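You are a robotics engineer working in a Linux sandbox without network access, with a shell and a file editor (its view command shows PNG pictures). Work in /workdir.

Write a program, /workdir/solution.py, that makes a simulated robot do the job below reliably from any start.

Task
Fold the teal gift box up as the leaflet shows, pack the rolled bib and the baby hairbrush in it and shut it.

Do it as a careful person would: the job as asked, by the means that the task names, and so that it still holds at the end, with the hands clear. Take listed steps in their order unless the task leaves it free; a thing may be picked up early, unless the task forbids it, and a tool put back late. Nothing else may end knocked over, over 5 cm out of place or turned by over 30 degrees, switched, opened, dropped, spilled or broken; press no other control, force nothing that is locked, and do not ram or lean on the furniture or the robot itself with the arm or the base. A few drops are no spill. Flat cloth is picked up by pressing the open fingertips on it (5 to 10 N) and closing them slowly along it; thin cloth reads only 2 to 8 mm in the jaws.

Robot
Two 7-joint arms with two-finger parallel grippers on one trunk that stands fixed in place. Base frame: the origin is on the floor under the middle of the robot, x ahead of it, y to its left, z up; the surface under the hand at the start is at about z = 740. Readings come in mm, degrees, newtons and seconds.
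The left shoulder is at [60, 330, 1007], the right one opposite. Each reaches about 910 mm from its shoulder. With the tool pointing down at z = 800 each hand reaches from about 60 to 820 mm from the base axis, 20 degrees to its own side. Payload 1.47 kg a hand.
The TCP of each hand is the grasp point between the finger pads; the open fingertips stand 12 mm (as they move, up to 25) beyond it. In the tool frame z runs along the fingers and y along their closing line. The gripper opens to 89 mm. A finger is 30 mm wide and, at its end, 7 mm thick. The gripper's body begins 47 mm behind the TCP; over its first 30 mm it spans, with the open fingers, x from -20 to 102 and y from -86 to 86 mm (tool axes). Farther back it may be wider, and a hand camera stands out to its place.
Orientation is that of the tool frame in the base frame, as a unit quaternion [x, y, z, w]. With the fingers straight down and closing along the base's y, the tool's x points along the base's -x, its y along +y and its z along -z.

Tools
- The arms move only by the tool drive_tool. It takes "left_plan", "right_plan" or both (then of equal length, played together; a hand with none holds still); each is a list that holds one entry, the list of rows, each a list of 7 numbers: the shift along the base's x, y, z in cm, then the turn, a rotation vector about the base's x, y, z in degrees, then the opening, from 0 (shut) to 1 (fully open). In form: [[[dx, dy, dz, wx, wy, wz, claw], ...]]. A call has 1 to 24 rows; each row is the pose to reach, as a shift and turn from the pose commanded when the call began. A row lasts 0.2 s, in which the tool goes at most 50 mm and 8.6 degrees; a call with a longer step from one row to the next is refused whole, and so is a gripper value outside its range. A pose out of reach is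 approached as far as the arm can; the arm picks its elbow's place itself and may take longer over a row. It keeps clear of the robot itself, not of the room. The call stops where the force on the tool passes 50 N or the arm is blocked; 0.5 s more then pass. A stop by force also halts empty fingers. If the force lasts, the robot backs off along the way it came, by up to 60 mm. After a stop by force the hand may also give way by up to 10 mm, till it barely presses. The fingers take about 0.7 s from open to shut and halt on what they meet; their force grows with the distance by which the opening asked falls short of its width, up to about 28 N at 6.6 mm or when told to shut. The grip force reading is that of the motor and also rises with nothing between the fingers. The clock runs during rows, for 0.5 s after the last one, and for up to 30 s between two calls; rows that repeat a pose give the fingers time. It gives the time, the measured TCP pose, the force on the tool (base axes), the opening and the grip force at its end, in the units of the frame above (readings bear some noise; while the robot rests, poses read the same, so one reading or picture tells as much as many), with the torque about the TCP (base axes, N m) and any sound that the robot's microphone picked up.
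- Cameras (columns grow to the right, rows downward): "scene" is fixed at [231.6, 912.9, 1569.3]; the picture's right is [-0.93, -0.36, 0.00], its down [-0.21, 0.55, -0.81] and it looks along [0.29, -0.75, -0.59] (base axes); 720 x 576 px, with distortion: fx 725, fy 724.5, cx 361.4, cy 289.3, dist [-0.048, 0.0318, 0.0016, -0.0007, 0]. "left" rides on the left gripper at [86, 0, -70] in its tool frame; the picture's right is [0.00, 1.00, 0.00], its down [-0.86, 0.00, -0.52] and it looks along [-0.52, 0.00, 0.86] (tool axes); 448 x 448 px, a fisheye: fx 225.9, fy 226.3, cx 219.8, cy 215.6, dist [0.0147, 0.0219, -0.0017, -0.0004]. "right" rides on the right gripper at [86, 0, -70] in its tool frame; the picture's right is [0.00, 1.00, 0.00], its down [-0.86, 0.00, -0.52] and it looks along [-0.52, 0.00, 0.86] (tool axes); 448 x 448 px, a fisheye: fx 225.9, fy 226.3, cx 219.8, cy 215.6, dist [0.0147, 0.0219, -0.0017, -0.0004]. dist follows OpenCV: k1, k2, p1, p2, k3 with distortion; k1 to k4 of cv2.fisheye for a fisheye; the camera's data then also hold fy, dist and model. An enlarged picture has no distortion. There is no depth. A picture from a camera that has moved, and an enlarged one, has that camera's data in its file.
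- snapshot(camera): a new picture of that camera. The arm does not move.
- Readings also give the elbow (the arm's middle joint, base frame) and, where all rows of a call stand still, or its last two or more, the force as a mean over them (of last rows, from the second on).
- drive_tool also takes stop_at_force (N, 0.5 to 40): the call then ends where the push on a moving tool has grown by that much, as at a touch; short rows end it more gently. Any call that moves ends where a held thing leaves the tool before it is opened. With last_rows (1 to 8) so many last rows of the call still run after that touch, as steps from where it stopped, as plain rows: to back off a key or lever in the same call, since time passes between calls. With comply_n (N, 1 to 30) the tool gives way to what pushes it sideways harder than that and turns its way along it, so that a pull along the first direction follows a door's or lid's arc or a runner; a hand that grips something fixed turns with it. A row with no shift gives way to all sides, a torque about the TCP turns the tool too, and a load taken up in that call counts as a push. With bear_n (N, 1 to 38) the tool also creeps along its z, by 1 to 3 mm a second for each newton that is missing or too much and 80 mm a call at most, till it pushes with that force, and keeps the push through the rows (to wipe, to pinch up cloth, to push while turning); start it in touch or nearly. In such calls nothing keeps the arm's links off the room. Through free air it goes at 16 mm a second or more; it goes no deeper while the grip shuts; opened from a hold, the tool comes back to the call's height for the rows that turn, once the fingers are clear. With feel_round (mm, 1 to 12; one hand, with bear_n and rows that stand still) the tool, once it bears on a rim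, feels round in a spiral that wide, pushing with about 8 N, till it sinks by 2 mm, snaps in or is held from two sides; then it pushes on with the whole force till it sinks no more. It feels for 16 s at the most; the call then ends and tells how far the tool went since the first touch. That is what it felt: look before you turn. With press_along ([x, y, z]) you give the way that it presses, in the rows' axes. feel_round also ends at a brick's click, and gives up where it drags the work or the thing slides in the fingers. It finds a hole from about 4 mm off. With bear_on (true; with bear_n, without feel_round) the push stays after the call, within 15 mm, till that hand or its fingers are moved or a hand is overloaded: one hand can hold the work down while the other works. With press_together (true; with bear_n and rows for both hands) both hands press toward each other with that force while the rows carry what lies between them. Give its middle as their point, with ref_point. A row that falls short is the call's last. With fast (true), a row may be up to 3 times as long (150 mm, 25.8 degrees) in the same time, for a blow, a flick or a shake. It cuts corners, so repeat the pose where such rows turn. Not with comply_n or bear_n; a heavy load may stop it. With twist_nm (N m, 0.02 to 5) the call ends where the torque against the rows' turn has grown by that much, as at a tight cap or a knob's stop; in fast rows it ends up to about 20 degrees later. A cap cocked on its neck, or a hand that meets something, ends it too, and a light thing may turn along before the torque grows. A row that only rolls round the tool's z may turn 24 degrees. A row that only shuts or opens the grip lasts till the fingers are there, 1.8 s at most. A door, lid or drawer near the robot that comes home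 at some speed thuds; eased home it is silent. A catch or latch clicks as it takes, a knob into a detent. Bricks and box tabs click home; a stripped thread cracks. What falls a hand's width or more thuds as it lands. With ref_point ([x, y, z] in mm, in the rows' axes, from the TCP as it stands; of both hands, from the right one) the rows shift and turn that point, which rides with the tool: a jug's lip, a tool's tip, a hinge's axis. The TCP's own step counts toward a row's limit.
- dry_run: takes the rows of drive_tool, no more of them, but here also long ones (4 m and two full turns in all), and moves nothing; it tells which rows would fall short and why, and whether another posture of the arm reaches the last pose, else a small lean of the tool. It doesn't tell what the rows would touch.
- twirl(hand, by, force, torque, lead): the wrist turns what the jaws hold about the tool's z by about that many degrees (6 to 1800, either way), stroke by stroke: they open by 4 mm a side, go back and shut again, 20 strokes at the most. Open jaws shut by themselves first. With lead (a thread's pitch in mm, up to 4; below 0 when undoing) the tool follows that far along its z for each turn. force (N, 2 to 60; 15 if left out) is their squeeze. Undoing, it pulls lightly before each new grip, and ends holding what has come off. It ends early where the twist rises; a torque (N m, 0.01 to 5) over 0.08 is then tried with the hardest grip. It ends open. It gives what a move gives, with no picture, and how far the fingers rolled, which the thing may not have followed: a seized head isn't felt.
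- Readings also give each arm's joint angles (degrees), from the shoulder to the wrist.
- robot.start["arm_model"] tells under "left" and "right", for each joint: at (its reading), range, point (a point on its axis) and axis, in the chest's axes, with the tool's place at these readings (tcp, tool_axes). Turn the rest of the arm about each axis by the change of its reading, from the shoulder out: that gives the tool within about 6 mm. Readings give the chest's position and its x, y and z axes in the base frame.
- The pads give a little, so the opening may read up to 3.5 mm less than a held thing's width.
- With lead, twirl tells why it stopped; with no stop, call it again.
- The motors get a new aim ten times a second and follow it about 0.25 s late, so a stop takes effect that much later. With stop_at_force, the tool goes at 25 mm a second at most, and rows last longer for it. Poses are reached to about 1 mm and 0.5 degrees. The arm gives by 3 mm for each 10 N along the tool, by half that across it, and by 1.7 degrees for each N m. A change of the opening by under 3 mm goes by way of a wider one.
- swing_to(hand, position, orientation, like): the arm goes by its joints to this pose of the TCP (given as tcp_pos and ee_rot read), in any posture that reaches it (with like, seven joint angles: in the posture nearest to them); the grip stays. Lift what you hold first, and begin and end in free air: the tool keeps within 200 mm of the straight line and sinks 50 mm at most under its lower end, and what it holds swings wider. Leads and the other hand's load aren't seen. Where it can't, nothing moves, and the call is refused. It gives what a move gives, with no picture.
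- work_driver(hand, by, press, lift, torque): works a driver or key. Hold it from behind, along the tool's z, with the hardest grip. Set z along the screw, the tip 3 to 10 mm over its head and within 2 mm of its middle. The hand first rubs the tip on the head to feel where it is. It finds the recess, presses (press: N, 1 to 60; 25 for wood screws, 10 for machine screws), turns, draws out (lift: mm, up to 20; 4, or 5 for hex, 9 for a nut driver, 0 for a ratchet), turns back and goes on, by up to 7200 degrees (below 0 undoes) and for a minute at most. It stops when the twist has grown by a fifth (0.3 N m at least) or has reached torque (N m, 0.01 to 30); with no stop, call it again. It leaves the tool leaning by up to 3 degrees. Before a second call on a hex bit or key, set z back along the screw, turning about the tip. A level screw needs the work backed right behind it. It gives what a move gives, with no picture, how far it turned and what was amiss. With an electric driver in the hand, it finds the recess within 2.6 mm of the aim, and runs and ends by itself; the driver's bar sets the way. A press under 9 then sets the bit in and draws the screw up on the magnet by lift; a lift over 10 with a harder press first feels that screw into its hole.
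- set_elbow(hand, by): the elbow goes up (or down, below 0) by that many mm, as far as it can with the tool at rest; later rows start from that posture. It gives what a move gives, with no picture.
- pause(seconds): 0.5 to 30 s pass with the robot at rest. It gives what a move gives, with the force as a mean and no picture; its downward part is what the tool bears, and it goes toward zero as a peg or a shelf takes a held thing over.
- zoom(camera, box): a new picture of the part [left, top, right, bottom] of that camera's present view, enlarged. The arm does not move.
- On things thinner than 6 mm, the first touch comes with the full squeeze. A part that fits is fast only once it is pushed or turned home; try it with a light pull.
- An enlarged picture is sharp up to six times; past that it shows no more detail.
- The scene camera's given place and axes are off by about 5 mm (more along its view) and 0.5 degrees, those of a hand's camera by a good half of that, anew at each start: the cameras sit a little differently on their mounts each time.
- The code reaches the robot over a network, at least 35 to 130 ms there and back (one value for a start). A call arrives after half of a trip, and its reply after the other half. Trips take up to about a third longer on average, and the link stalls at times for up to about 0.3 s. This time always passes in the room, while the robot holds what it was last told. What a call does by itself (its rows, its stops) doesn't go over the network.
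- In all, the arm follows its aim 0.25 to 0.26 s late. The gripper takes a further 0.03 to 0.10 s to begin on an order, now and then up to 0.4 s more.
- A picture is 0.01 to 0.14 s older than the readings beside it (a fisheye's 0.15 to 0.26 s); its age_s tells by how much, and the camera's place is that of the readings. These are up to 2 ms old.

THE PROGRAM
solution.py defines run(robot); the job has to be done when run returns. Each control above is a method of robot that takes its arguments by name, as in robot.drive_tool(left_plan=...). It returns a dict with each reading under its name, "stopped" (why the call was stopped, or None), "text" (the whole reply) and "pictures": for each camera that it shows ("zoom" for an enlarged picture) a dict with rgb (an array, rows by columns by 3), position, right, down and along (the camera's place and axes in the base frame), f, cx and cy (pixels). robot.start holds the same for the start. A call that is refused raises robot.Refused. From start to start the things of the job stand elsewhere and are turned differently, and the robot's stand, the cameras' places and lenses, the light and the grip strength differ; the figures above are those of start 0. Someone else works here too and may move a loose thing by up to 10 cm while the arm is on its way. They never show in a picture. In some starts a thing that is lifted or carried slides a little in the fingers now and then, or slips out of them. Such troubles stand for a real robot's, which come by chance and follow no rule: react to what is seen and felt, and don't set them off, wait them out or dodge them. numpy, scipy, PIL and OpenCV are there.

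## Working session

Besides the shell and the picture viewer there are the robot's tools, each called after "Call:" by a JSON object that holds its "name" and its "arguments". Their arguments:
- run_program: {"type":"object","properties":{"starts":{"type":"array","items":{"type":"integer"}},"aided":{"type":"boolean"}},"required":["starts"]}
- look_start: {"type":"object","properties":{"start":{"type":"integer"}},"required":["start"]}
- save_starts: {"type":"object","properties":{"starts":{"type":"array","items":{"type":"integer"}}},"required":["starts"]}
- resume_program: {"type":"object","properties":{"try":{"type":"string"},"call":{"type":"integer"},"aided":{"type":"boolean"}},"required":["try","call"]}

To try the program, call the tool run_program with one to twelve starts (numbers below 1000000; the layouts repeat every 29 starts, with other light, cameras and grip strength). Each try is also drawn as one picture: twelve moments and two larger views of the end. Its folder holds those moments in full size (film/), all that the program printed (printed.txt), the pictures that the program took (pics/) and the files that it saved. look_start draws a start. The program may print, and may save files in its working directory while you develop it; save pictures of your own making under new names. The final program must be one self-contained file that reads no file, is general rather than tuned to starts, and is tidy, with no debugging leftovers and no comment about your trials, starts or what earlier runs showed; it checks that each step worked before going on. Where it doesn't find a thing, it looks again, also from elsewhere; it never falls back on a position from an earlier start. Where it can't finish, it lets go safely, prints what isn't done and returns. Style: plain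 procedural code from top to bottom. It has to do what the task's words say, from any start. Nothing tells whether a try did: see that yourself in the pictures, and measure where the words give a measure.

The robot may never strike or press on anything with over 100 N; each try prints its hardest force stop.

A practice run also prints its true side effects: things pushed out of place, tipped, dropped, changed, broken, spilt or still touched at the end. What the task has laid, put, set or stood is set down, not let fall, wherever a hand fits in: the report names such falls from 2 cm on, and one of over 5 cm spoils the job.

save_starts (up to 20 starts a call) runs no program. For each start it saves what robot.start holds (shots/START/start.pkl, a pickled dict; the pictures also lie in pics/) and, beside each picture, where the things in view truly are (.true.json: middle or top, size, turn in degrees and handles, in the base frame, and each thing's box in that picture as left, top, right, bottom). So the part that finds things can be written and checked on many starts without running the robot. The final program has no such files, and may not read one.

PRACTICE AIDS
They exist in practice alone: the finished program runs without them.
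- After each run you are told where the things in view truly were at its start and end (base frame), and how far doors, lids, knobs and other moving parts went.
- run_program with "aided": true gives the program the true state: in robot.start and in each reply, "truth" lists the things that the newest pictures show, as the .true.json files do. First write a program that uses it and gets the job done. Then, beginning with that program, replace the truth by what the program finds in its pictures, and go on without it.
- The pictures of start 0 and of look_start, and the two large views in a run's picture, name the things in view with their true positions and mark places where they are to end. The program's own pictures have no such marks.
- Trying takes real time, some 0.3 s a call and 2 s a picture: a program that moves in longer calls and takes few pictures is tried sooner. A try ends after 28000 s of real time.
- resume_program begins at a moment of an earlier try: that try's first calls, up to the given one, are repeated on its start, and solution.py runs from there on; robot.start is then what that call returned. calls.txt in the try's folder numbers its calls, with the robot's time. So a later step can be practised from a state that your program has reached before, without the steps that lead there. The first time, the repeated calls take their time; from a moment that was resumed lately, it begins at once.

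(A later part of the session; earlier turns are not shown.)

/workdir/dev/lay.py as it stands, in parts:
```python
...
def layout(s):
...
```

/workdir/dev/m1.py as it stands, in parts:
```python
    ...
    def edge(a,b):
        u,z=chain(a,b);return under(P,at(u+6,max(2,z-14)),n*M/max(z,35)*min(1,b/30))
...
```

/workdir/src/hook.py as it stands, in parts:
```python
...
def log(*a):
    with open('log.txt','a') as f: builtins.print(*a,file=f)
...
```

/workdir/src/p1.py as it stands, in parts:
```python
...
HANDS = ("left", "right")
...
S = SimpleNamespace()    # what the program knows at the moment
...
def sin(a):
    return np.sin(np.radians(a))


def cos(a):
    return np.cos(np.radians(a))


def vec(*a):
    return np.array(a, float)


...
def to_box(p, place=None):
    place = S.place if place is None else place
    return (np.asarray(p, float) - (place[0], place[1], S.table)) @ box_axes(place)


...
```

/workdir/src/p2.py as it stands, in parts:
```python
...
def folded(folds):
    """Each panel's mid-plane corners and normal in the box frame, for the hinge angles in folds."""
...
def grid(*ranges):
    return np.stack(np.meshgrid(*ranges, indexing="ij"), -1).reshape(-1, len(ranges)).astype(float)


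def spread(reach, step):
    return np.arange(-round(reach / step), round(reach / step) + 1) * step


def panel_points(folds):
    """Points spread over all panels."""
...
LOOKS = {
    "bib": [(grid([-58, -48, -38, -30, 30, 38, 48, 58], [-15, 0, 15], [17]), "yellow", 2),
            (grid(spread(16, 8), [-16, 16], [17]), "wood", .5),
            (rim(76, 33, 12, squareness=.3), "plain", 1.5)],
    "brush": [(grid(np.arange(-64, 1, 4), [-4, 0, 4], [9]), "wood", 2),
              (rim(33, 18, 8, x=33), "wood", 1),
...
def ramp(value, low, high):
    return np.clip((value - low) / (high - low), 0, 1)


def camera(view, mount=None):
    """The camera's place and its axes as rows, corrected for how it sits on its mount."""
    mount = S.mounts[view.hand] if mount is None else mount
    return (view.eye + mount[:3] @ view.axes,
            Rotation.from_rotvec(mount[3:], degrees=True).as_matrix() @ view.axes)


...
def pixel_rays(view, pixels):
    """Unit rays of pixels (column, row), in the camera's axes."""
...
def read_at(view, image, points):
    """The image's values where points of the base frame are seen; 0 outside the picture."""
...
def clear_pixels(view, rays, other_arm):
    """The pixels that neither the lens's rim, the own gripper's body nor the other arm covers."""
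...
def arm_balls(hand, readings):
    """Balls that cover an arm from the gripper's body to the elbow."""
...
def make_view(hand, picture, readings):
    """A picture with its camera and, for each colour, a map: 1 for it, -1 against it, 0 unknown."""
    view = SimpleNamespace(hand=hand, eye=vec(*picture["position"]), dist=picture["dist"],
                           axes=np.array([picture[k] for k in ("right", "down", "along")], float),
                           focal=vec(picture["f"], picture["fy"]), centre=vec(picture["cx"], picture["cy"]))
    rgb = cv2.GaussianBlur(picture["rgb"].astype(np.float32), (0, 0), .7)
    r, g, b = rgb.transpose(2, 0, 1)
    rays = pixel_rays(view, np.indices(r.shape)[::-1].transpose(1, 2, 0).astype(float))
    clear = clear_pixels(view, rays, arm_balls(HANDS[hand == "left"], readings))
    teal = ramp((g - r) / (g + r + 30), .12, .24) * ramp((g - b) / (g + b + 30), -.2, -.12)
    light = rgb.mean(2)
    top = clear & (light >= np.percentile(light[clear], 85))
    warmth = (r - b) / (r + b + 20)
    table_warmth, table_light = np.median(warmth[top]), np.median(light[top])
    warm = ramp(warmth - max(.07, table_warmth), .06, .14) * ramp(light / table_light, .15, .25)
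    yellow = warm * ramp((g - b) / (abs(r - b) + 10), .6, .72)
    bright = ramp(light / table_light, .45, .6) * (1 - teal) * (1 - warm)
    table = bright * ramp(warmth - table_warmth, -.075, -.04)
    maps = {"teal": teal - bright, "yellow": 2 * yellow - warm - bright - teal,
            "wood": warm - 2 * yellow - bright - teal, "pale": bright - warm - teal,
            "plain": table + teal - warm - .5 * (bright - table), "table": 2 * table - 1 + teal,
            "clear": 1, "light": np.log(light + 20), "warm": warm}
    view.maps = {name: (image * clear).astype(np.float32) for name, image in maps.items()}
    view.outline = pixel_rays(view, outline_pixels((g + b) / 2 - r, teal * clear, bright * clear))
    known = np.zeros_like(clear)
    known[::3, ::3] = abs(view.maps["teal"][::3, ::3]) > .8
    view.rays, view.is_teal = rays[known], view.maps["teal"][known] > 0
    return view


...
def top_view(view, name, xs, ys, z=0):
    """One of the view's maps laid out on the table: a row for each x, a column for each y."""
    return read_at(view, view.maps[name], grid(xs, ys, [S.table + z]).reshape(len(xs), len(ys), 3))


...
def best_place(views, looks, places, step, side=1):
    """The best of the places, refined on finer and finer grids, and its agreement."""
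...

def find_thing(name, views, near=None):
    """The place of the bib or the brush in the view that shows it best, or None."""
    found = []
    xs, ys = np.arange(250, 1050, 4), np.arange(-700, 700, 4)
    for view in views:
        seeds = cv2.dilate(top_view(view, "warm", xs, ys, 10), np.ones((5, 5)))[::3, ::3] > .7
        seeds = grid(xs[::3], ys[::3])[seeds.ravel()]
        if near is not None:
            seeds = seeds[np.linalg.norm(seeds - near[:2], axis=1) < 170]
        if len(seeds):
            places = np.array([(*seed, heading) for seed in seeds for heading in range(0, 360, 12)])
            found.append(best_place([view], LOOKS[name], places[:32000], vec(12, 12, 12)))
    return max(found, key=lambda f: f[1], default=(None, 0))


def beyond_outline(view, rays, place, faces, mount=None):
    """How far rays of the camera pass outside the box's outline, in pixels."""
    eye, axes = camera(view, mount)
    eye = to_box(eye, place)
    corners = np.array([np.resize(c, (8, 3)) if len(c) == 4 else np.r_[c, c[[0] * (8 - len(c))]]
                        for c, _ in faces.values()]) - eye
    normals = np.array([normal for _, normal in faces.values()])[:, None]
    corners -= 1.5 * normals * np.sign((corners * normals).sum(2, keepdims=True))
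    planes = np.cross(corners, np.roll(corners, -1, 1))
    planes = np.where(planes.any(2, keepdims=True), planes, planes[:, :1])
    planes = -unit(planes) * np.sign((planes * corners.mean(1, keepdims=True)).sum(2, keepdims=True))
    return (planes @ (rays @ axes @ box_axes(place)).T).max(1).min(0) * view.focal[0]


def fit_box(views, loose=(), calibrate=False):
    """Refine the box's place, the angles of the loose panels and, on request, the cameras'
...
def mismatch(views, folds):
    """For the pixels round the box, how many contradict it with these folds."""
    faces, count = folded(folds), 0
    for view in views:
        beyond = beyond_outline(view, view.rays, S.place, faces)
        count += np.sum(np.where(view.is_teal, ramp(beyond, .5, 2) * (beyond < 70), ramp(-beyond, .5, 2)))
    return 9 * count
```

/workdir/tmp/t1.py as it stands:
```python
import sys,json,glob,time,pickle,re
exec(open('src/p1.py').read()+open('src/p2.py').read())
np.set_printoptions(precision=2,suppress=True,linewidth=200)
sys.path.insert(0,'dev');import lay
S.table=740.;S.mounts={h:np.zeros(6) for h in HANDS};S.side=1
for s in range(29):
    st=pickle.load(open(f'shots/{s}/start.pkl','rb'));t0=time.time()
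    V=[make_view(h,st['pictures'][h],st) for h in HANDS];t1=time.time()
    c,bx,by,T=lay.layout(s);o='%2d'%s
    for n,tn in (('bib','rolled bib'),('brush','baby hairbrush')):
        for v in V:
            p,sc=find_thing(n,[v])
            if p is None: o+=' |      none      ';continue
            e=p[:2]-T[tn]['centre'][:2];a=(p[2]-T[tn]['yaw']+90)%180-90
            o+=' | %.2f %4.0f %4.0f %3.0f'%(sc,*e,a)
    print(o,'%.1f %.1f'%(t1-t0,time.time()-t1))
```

View /workdir/tmp/a.png

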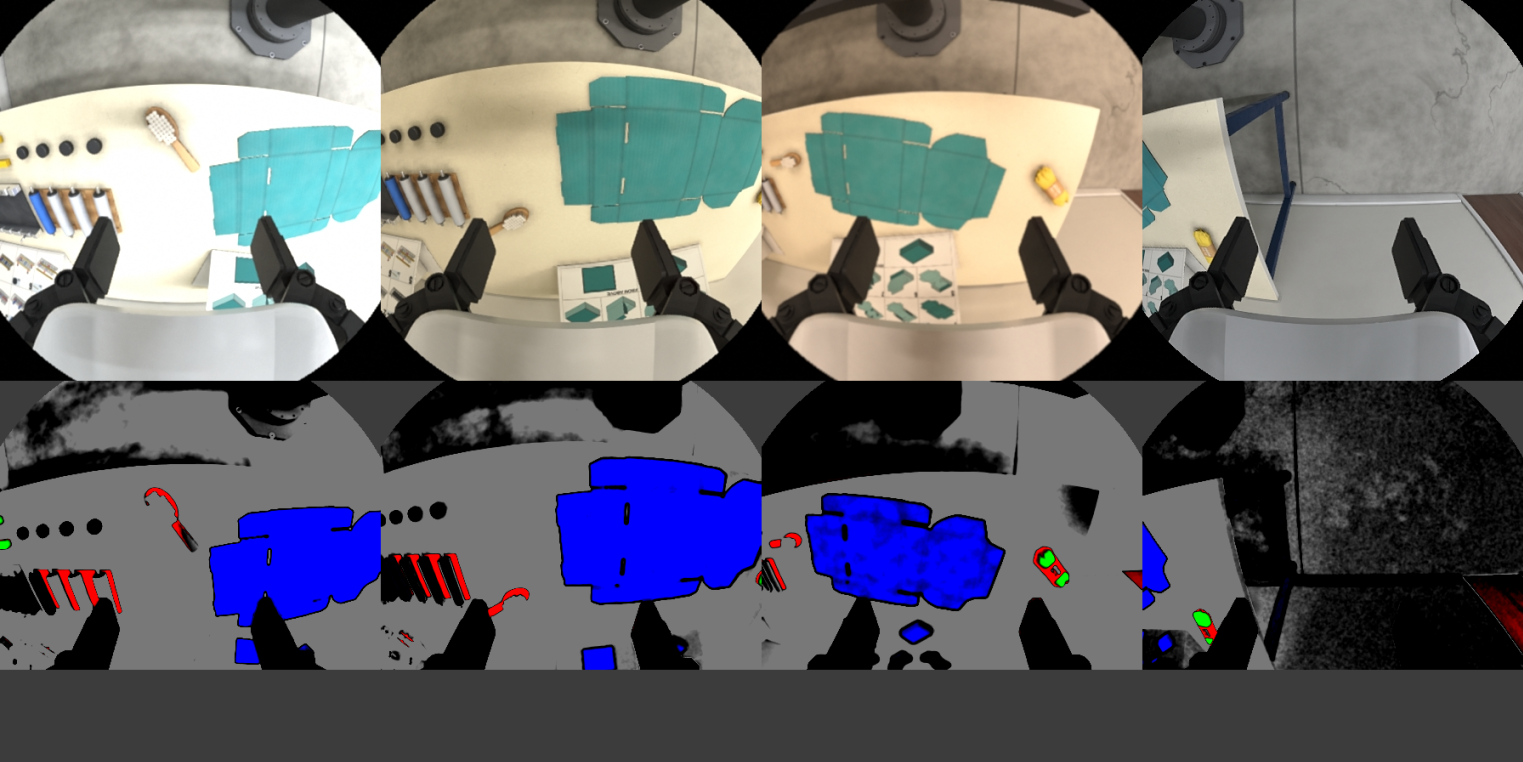

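```bash
cd /workdir; cat > tmp/t3.py <<'E'
exec(open('tmp/t1.py').read().split('for s in range')[0])
R=[]
for s in range(29):
    st=pickle.load(open(f'shots/{s}/start.pkl','rb'));c,bx,by,T=lay.layout(s)
    for h in HANDS:
        v=make_view(h,st['pictures'][h],st);rgb=cv2.GaussianBlur(st['pictures'][h]['rgb'].astype(np.float32),(0,0),.7)
        body=np.median(rgb[375:425,130:320].reshape(-1,3),0);wb=rgb*(body.mean()/body)
        wb=wb.astype(np.float32)
        def at(P,img=wb): return read_at(v,img,np.array(P,float)[None])[0]
        teal=np.median(at([(*(c+bx*x+by*y),743) for x in (-60,0,60) for y in (-50,0,50,150)]),0)
        tab=at([(*(c+bx*x+by*y),740) for x in (-120,-60,0,60,120) for y in (-215,340)]+[(*(c+bx*170+by*y),740) for y in (-100,0,100)]);tab=tab[tab.mean(1)>90]
        if len(tab)==0: continue
        w=lambda q:(q[...,0]-q[...,2])/(q[...,0]+q[...,2]+20)
        o='%2d %s body %3.0f %.2f| teal %.2f %.2f| tab L%3.0f w %.2f..%.2f'%(s,h[0],body.mean(),w(body),(teal[1]-teal[0])/(teal[1]+teal[0]+30),(teal[1]-teal[2])/(teal[1]+teal[2]+30),np.median(tab.mean(1)),np.median(w(tab)),w(tab).max())
        for n in ('brush','bib'):
            p,sc=find_thing(n,[v],near=np.array(T['baby hairbrush' if n=='brush' else 'rolled bib']['centre']))
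            if sc>.62:
                P=LOOKS[n][0][0];q=at(np.c_[p[0]+P[:,0]*cos(p[2])-P[:,1]*sin(p[2]),p[1]+P[:,0]*sin(p[2])+P[:,1]*cos(p[2]),740+P[:,2]])
                q=np.median(q,0);o+='|%s w %.2f y %.2f'%(n,w(q),(q[1]-q[2])/(q[0]-q[2]+10))
        print(o)
E
python3 tmp/t3.py | awk 'NR%2==0 || /L2[45]/' | head -44
```

```text
 0 r body 136 0.06| teal 0.29 -0.01| tab L204 w 0.06..0.08|brush w 0.25 y 0.48
 1 r body 164 -0.03| teal 0.30 -0.01| tab L227 w 0.08..0.08|brush w 0.25 y 0.50|bib w 0.38 y 0.74
 2 l body 158 -0.01| teal 0.30 -0.01| tab L254 w 0.01..0.08|bib w 0.29 y 0.91
 2 r body 200 -0.01| teal 0.29 -0.01| tab L255 w 0.01..0.05|brush w 0.26 y 0.46
 3 r body 153 0.03| teal 0.29 -0.01| tab L220 w 0.07..0.50|brush w 0.22 y 0.46|bib w 0.34 y 0.78
 4 r body 159 0.03| teal 0.29 -0.01| tab L193 w 0.08..0.08|brush w 0.25 y 0.50
 5 r body 164 0.03| teal 0.28 -0.01| tab L215 w 0.03..0.06
 6 r body 137 0.05| teal 0.29 -0.02| tab L195 w 0.06..0.11|brush w 0.25 y 0.49
 7 r body 164 0.05| teal 0.29 -0.01| tab L208 w 0.06..0.30|brush w 0.23 y 0.50|bib w 0.38 y 0.80
 8 l body 195 0.03| teal 0.29 -0.02| tab L249 w 0.01..0.02|brush w 0.24 y 0.50|bib w 0.20 y 0.98
 8 r body 173 0.03| teal 0.28 -0.02| tab L238 w 0.02..0.02|brush w 0.21 y 0.50
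 9 r body 158 0.03| teal 0.28 -0.01| tab L233 w 0.05..0.08|brush w 0.25 y 0.49
10 r body 171 0.09| teal 0.28 -0.00| tab L150 w 0.08..0.09
11 r body 116 0.07| teal 0.29 -0.03| tab L201 w 0.05..0.05|brush w 0.23 y 0.49
12 r body 154 0.05| teal 0.29 -0.02| tab L211 w 0.03..0.07|brush w 0.25 y 0.47
13 l body 184 0.06| teal 0.29 -0.01| tab L244 w 0.01..0.08|brush w 0.25 y 0.52|bib w 0.24 y 0.99
13 r body 171 0.05| teal 0.29 -0.01| tab L238 w 0.01..0.07|brush w 0.23 y 0.54
14 r body 164 0.07| teal 0.29 -0.01| tab L212 w 0.07..0.08|brush w 0.27 y 0.44
15 r body 166 0.04| teal 0.29 -0.01| tab L218 w 0.07..0.18
16 r body 169 -0.01| teal 0.29 -0.01| tab L222 w 0.07..0.07|bib w 0.36 y 0.74
17 r body 140 0.03| teal 0.29 -0.01| tab L191 w 0.06..0.08
18 r body 160 0.07| teal 0.29 -0.01| tab L221 w 0.05..0.07|brush w 0.27 y 0.43
19 r body 189 0.07| teal 0.29 -0.01| tab L244 w -0.00..0.05|brush w 0.24 y 0.54
20 r body 181 0.01| teal 0.29 -0.01| tab L241 w 0.04..0.07|brush w 0.24 y 0.48|bib w 0.27 y 0.81
21 l body 170 0.03| teal 0.28 -0.02| tab L242 w 0.04..0.10|brush w 0.25 y 0.48|bib w 0.26 y 0.93
21 r body 169 0.03| teal 0.27 -0.01| tab L250 w -0.00..0.05
22 r body 140 0.04| teal 0.29 -0.02| tab L197 w 0.07..0.08|brush w 0.24 y 0.49
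23 l body 172 0.01| teal 0.30 -0.01| tab L244 w 0.03..0.07|brush w 0.24 y 0.51|bib w 0.27 y 0.92
23 r body 177 0.03| teal 0.29 -0.01| tab L247 w 0.02..0.06
24 r body 149 0.01| teal 0.30 -0.01| tab L214 w 0.06..0.07|brush w 0.24 y 0.48|bib w 0.34 y 0.78
25 r body 128 0.04| teal 0.00 0.00| tab L205 w 0.06..0.07|brush w 0.23 y 0.48
26 r body 142 0.04| teal 0.30 -0.01| tab L204 w 0.08..0.46|brush w 0.26 y 0.49|bib w 0.33 y 0.77
27 l body 163 0.02| teal 0.29 -0.01| tab L247 w 0.02..0.03|brush w 0.26 y 0.52|bib w 0.41 y 0.89
27 r body 130 0.02| teal 0.30 -0.01| tab L189 w 0.07..0.07|brush w 0.24 y 0.49
28 r body 180 0.04| teal 0.29 -0.02| tab L250 w -0.01..0.03|brush w 0.23 y 0.51
```

```bash
cd /workdir; python3 - <<'E'
s=open('src/p2.py').read()
a=s.index('    rgb = cv2.GaussianBlur(picture');b=s.index('    view.maps = {')
s=s[:a]+'''    rgb = cv2.GaussianBlur(picture["rgb"].astype(np.float32), (0, 0), .7)
    height = len(rgb)
    grey_body = np.median(rgb[int(.84 * height):int(.95 * height), int(.3 * height):int(.7 * height)], (0, 1))
    r, g, b = (rgb * grey_body.mean() / grey_body).transpose(2, 0, 1)
    rays = pixel_rays(view, np.indices(r.shape)[::-1].transpose(1, 2, 0).astype(float))
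    clear = clear_pixels(view, rays, arm_balls(HANDS[hand == "left"], readings))
    teal = ramp((g - r) / (g + r + 30), .08, .18) * ramp((g - b) / (g + b + 30), -.14, -.08)
    light, warmth = rgb.mean(2), (r - b) / (r + b + 20)
    lightest = clear & (light >= np.percentile(light[clear], 90))
    light_share = light / np.median(light[lightest])
    warm = ramp(warmth - np.clip(np.median(warmth[lightest]), .02, .08), .05, .1) * ramp(light_share, .15, .25)
    yellow = warm * ramp((g - b) / (abs(r - b) + 10), .58, .68)
    bright = ramp(light_share, .42, .56) * (1 - teal) * (1 - warm)
    maps = {"teal": teal - bright, "yellow": 2 * yellow - warm - bright - teal,
            "wood": warm - 2 * yellow - bright - teal, "pale": bright - warm - teal,
            "plain": bright + teal - warm, "warm": warm, "clear": 1, "beige": np.log(3 * r - 2 * b + 60),
            "contrast": np.hypot(*np.gradient(np.log(b + 40)))}
'''+s[b:]
s=s.replace("np.log(3 * r - 2 * b + 60)","np.log(np.maximum(3 * r - 2 * b, 0) + 60)")
a=s.index('def find_thing');b=s.index('def beyond_outline')
s=s[:a]+'''def find_thing(name, views, near=None):
    """The place of the bib or the brush and how well the best view shows it there."""
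    candidates = []
    xs, ys = np.arange(250, 1050, 4), np.arange(-700, 700, 4)
    for view in views:
        seeds = cv2.dilate(top_view(view, "warm", xs, ys, 10), np.ones((5, 5)))[::3, ::3] > .7
        seeds = grid(xs[::3], ys[::3])[seeds.ravel()]
        if near is not None:
            seeds = seeds[np.linalg.norm(seeds - near[:2], axis=1) < 170]
        if len(seeds):
            places = np.array([(*seed, heading) for seed in seeds[:1000] for heading in range(0, 360, 12)])
            candidates.append(best_place([view], LOOKS[name], places, vec(12, 12, 12)))
    return max(candidates, key=lambda c: c[1], default=(None, 0))


'''+s[b:]
s+='''

def search_box(views, places, step):
    looks = [(panel_points(S.folds), "teal", 1)]
    return best_place(views, looks, places, step, S.side)[0]


def find_blank(views):
    """Find the flat blank anywhere on the table and name the hands after its ends."""
    xs, ys = np.arange(200, 1000, 8), np.arange(-600, 600, 8)
    teal = sum(top_view(view, "teal", xs, ys) for view in views)
    middle = grid(xs, ys)[np.argmax(cv2.blur(np.clip(teal, -1, 1), (25, 25)))]
    places = grid(middle[0] + spread(150, 25), middle[1] + spread(200, 25), np.arange(0, 360, 10))
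    S.side, S.folds = 1, {}
    S.place = search_box(views, places, vec(25, 25, 10))
    if cos(S.place[2]) < 0:
        S.side, S.place[2] = -1, S.place[2] - 180
    S.place[2] = (S.place[2] + 180) % 360 - 180
    S.F, S.L = HANDS[::-S.side]


def find_edge(views):
    """The table's near edge as (x at y = 0, slope)."""
    ys = S.place[1] + spread(300, 10)
    lines = grid(np.arange(230, S.place[0]), spread(.1, .005))
    points = np.stack(np.broadcast_arrays(lines[:, :1] + lines[:, 1:] * ys, ys, S.table), -1)
    steps = 0
    for view in views:
        outer, inner = ({name: read_at(view, view.maps[name], points + X * by)
                         for name in ("beige", "teal", "clear")} for by in (-3, 3))
        seen = np.minimum(outer["clear"], inner["clear"]) * (np.maximum(outer["teal"], inner["teal"]) < .2)
        steps = steps + (np.tanh(2 * (inner["beige"] - outer["beige"])) * (seen > .99)).sum(1)
    return lines[np.argmax(steps)]


def find_clutter(views, things):
    """Points of the table where two views show something else than the blank and the things."""
    xs, ys = np.arange(230, 1000, 5), np.arange(-650, 650, 5)
    points = grid(xs, ys, [S.table])
    marks = np.array([cv2.dilate(top_view(view, "contrast", xs, ys), np.ones((3, 3))) > .05 for view in views])
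    plain = np.array([top_view(view, "plain", xs, ys) > .9 for view in views]) & ~marks
    marked = ((marks.sum(0) >= 2) & (marks.sum(0) > plain.sum(0))).ravel()
    marked &= (past_edge(points) > 20) & (gap_to_blank(to_box(points)) > 18)
    for place in things:
        marked &= gap_to_thing(points, place) > 25
    return points[marked]


def past_edge(points):
    """How far points of the base frame lie beyond the table's near edge."""
    return points[..., 0] - S.edge[0] - S.edge[1] * points[..., 1]


def gap_to_oblongs(points, oblongs):
    """The distance from points to the nearest of the oblongs (half length, lowest y, highest y)."""
    x, y = abs(points[..., 0]), points[..., 1]
    return np.min([np.maximum(x - half, np.maximum(low - y, y - high)) for half, low, high in oblongs], 0)


def gap_to_blank(points):
    return gap_to_oblongs(points, [(150, -132, 132), (137, 0, 262), (96, -190, 318)])


def gap_to_thing(points, place):
    return gap_to_oblongs(to_box(points, place), [(68, -23, 23)])
'''
open('src/p2.py','w').write(s)
E
python3 tmp/t1.py | cut -c1-90
cat > tmp/t4.py <<'E'
exec(open('tmp/t1.py').read().split('for s in range')[0])
def load(f,h,rd=None):
    p=json.load(open(f[:-4]+'.json'));p['rgb']=cv2.imread(f)[...,::-1]
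    o=HANDS[h=='left'];rd=rd or {o+'_tcp_pos':[0,0,3000],o+'_elbow':[0,0,3300],o+'_ee_rot':[0,1,0,0]}
    return make_view(h,p,rd)
def true_place(T):
    P,Q=[],[]
    for k,c in (('teal gift box',(0,0)),('lid',(0,201)),('back wall',(0,103)),('front wall',(0,-103)),('wall top',(0,-133))):
        k=k if 'teal' in k else 'teal gift box '+k
        if k in T: P.append(c);Q.append(T[k]['centre'][:2])
    P,Q=np.array(P,float),np.array(Q,float);d=((Q-Q.mean(0))*(P-P.mean(0))[:,1:]).sum(0);d/=np.linalg.norm(d)
    o=Q.mean(0)-d*P[:,1].mean();d*=np.sign(d[1])
    return vec(*o,np.degrees(np.arctan2(-d[0],d[1])))
if __name__=='__main__':
  ims=[]
  for s in (2,3,5,7):
    fs=[f for f in sorted(glob.glob(f'runs/048_start{s}/pics/*.png')) if 'scene' not in f]
    V=[load(f,f.split('_')[-1][:-4]) for f in fs][:4];S.mounts={h:np.zeros(6) for h in HANDS};t0=time.time()
    find_blank(V);p0=S.place.copy();t1=time.time();n=fit_box(V,calibrate=True);n=fit_box(V,calibrate=True);t2=time.time()
    tp=true_place(lay.layout(s)[3]);S.edge=find_edge(V)
    print(s,S.side,p0-tp,S.place-tp,n,[len(v.outline) for v in V],mismatch(V,{}).round(),S.mounts,S.edge,'%.1f %.1f %.1f'%(t1-t0,t2-t1,time.time()-t2))
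    pl=S.place.copy()
    for f in fs:
        v=load(f,f.split('_')[-1][:-4]);S.place=pl+(4,-3,1);n=fit_box([v]);m=beyond_outline(v,v.outline,S.place,folded({}))
        print('   ',f[-13:],S.place-tp,n,np.median(m).round(2),np.percentile(abs(m-np.median(m)),[50,80]))
    S.place=pl
    th=[find_thing(n,V) for n in LOOKS];print(th)
    C=find_clutter(V,[t[0] for t in th])
    xs,ys=np.arange(230,1000,2),np.arange(-650,650,2)
    im=np.mean([np.clip(top_view(v,'beige',xs,ys)*100-400,0,255) for v in V],0).astype(np.uint8);im=cv2.cvtColor(im,8)
    for p in C: cv2.circle(im,(int((p[1]+650)/2),int((p[0]-230)/2)),1,(0,0,255))
    cv2.line(im,(0,int((S.edge[0]-650*S.edge[1]-230)/2)),(650,int((S.edge[0]+650*S.edge[1]-230)/2)),(0,255,0))
    ims.append(im[::-1,::-1])
  cv2.imwrite('tmp/a.png',np.vstack([np.hstack(ims[:2]),np.hstack(ims[2:])]))
E
python3 tmp/t4.py
```

```text
 0 | 0.52  -12   10  20 | 0.58    1    2   3 | 0.76   -7    6   5 | 0.86   -5    4  -2 0.1
 1 | 0.52    9  -15   1 | 0.63   -6  -16 -17 | 0.45  178  658 -89 | 0.87   -3   -5   3 0.1
 2 | 0.82   -2   -6   2 | 0.08  131 -838  -0 | 0.55   27   19 -21 | 0.65   98 -141 -30 0.1
 3 | 0.99    1   -3   2 | 0.64    7    4   1 | 0.71    4   11 -16 | 0.68   18   -1 -22 0.1
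 4 | 0.96   -3    6   4 | 0.32    0   -7   3 | 0.88   -9   11  -0 | 0.68  -14   66   5 0.1
 5 | 0.27  -77    8 -87 | 0.41    8    6   0 | 0.15   15  639 -83 | 0.56 -117  -92  17 0.1
 6 | 0.90   -2    3   3 | 0.67    0   -1 -16 | 0.58   38   15   2 | 0.87   -5    0   2 0.1
 7 | 1.00    0   -3   1 | 0.78   -1  -19 -14 | 0.76  -12   10   1 | 0.83  -10   -8   2 0.1
 8 | 0.85   -3   -2  -0 | 0.57   -4    3  -6 | 0.78   -2    4   2 | 0.87   -6   -2  -1 0.1
 9 | 0.95    3   -2   1 | 0.56    2  -10  -2 | 0.70   -1   10  -1 | 0.83   -3    5  -2 0.1
10 | 0.89    2   -3   5 | 0.26   13 -704  56 | 0.78   -5   13  -0 | 0.58   -1 -167  -7 0.1
11 | 0.49   15  -17   7 | 0.67   -9  -10   2 | 0.36  180  616  53 | 0.69   39 -266  45 0.1
12 | 0.95   -2   -2   1 | 0.35    9   -9   4 | 0.77  -10   11  -3 | 0.83   -3   -4   2 0.1
13 | 0.82   -1   -4   4 | 0.64    8   11  -1 | 0.73   -3    6   4 | 0.75    7   -3  -1 0.1
14 | 0.82    6    3   2 | 0.22   67   10  69 | 0.53   41  -68  -8 | 0.66 -122 -101  60 0.1
15 | 1.00    3    3  -0 | 0.14   78 -666  16 | 0.32  -63  691  57 | 0.57   73 -209  72 0.1
16 | 0.68    9   -3   1 | 0.65   23   12  -4 | 0.41  119  620 -55 | 0.63  -68 -182   5 0.1
17 | 1.00   -3   -4  -1 | 0.24   44 -704  58 | 0.36  -59  777 -55 | 0.56   47 -141  86 0.1
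18 | 0.82    3   10  -1 | 0.08  193 -745 -14 | 0.74   -8   11  -6 | 0.76   -5    8   1 0.1
19 | 0.83    0    5  -1 | 0.66    2   -8   4 | 0.68  106 -101  78 | 0.81    2   -6   1 0.1
20 | 0.76    0   -0  -5 | 0.74    2   13  -0 | 0.69   -2   15  -4 | 0.72  -11    5  -1 0.1
21 | 0.90    4    9  -1 | 0.06   37 -1024 -42 | 0.75  -10   11   4 | 0.54   -3 -202 -21 0.
22 | 0.99   -6   -1  -1 | 0.48    3   -7 -10 | 0.74   -6    6 -16 | 0.77    1    1  -1 0.1
23 | 0.92   -1   -1   2 | 0.18  167 -611 -12 | 0.68  -12   -0   2 | 0.55   14   24 -21 0.1
24 | 0.21   37   22 -44 | 0.76    2   -1  -3 | 0.22  241  752 -87 | 0.83  -11    1   3 0.1
25 |      none       | 0.40 -233 -1108 -72 |      none       | 0.80   -2   -6  -4 0.1 0.1
26 | 0.76    3   -0  12 | 0.79    1    4   3 | 0.47   47  581 -56 | 0.88   -8    1   2 0.1
27 | 0.90    2   -3   1 | 0.19  142 -1025 -10 | 0.68   -8   18   2 | 0.87   -5   -4  -1 0.
28 | 0.98   -3   -2  -3 | 0.42    1  -15  -7 | 0.69   17  -13 -21 | 0.74   -1   -4  -1 0.1
2 1 [-1.94  0.3   0.04] [-0.55 -1.24  0.11] 2792 [880, 700, 559, 1143] 2305.0 {'left': array([-1.8 ,  1.86, -3.55,  0.02, -0.53, -0.09]), 'right': array([ 3.42, -2.71, -2.  ,  0.56, -0.18, -0.08])} [378.    -0.01] 0.3 0.9 0.8
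    /000_left.png [-0.68 -0.76  0.06] 704 -0.37 [0.29 1.44]
    000_right.png [-0.64 -1.67  0.24] 576 -0.64 [0.19 0.86]
    /005_left.png [-0.91 -0.32 -0.03] 524 -0.06 [0.23 0.59]
    006_right.png [-0.47 -1.89  0.19] 1004 -0.8 [0.27 0.76]
    /009_left.png [-1.56  0.22  0.  ] 340 -0.1 [ 0.65 59.92]
    010_right.png [-0.61 -0.34  0.02] 768 -0.56 [ 0.48 30.2 ]
[(array([551.04, 216.72, 165.24]), np.float64(1.0)), (array([ 478.8 , -463.42,  214.23]), np.float64(0.859738344947497))]
3 -1 [-1.03 -1.69 -0.17] [-0.45 -0.59  0.08] 3004 [872, 911, 999, 938] 3747.0 {'left': array([ 0.15, -0.05, -6.17,  0.05, -0.24,  0.01]), 'right': array([ 0.77,  1.32, -3.68,  0.1 , -0.11,  0.25])} [379.   0.] 0.2 1.0 1.0
    /000_left.png [-0.43 -0.    0.03] 688 -0.54 [0.21 1.43]
    000_right.png [-0.45 -0.91  0.06] 754 -0.42 [0.34 0.99]
    /005_left.png [-0.48  1.5   0.07] 846 -0.56 [0.28 0.92]
    006_right.png [-0.58 -0.95  0.15] 824 -0.55 [0.33 0.75]
    /009_left.png [-1.16  0.91 -0.05] 536 -0.31 [ 0.51 57.18]
    010_right.png [-0.34 -0.97  0.08] 524 -0.39 [ 0.49 44.31]
[(array([493.13, 310.2 ,  28.69]), np.float64(0.9658248722553253)), (array([ 581.2 , -346.6 ,  178.08]), np.float64(0.8713069011767706))]
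5 1 [nan nan nan] [nan nan nan] 1806 [286, 201, 666, 888] 691.0 {'left': array([ 2.78,  2.4 , -3.39,  0.25,  0.4 ,  0.13]), 'right': array([-2.35,  0.59, -4.33,  0.43,  0.03,  0.3 ])} [234.     0.01] 0.2 0.9 0.9
    /000_left.png [nan nan nan] 176 0.24 [ 0.66 35.52]
    000_right.png [nan nan nan] 200 0.07 [0.08 0.18]
    /005_left.png [nan nan nan] 624 -0.86 [0.16 0.52]
    006_right.png [nan nan nan] 794 -0.8 [0.19 0.77]
    /009_left.png [nan nan nan] 372 -0.38 [ 0.51 45.15]
    010_right.png [nan nan nan] 454 -0.44 [ 0.36 50.97]
[(array([868.56, 257.64,  37.72]), np.float64(0.4121166756376624)), (array([ 718.89, -504.56,  187.11]), np.float64(0.7460202624400457))]
7 1 [ 1.13  1.27 -0.21] [-0.2   0.6  -0.39] 2508 [803, 872, 769, 825] 3464.0 {'left': array([ 0.89,  4.33, -3.18, -0.22,  0.08, -0.01]), 'right': array([ 7.87,  1.71, -7.21,  0.13,  0.17,  0.01])} [330.     0.01] 0.2 0.9 0.5
    /000_left.png [-0.02  1.05 -0.37] 606 -0.16 [0.4  2.75]
    000_right.png [-0.15  0.24 -0.5 ] 670 -0.59 [0.29 3.99]
    /005_left.png [ 0.01  1.24 -0.39] 622 -0.13 [0.3  1.16]
    006_right.png [-0.43 -0.13 -0.35] 650 -0.5 [0.22 1.47]
    /008_left.png [-1.84  1.75 -0.61] 476 -0.02 [ 1.03 79.48]
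    009_right.png [-1.52 -0.69 -0.49] 460 -0.68 [ 0.49 61.74]
[(array([556.31, 325.93, 175.59]), np.float64(1.0)), (array([ 685.72, -208.36,   61.44]), np.float64(0.903793121377627))]/workdir/tmp/t4.py:11: RuntimeWarning: invalid value encountered in divide
  P,Q=np.array(P,float),np.array(Q,float);d=((Q-Q.mean(0))*(P-P.mean(0))[:,1:]).sum(0);d/=np.linalg.norm(d)
```

View /workdir/tmp/a.png

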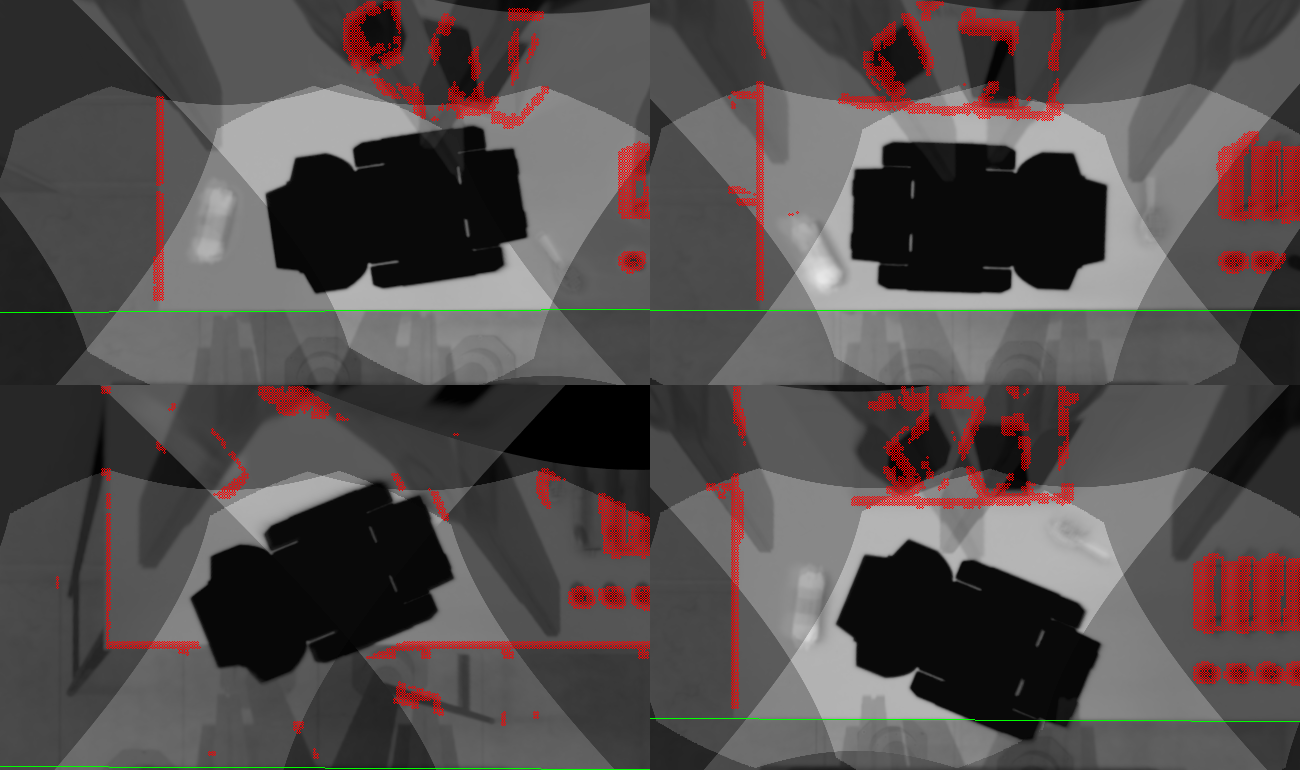

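```bash
cd /workdir; python3 - <<'E'
s=open('src/p2.py').read()
s=s.replace('''"beige": np.log(np.maximum(3 * r - 2 * b, 0) + 60),
            "contrast"''','''
            "beige": ramp((3 * r - 2 * b) / np.median((3 * r - 2 * b)[lightest]), .5, 1),
            "contrast"''').replace('"clear": 1, \n','"clear": 1,\n')
s=s.replace('np.tanh(2 * (inner["beige"] - outer["beige"]))','(inner["beige"] - outer["beige"])')
open('src/p2.py','w').write(s)
E
cat > tmp/t5.py <<'E'
exec(open('tmp/t4.py').read().split("if __name__")[0])
k=3;im=np.full((330*k,540*k,3),255,np.uint8);px=lambda p:(int((p[1]+205)*k),int((p[0]+165)*k))
for n,(c,_) in folded({}).items(): cv2.polylines(im,[np.array([px(p) for p in c])],True,(0,0,255))
for s in (2,3,5,7):
    fs=[f for f in sorted(glob.glob(f'runs/048_start{s}/pics/*.png')) if 'scene' not in f]
    V=[load(f,f.split('_')[-1][:-4]) for f in fs][:4];S.mounts={h:np.zeros(6) for h in HANDS}
    find_blank(V);fit_box(V,calibrate=True);print(find_edge(V))
    for v in V[2:]:
        e,A=camera(v);r=v.outline@A;P=to_box(e+r*((743-e[2])/r[:,2:]))
        for p in P: cv2.circle(im,px(p),0,(0,0,0))
cv2.imwrite('tmp/a.png',im)
E
python3 tmp/t5.py
```

```text
[379.   0.]
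[380.    -0.01]
[480.   0.]
[331.     0.01]
```

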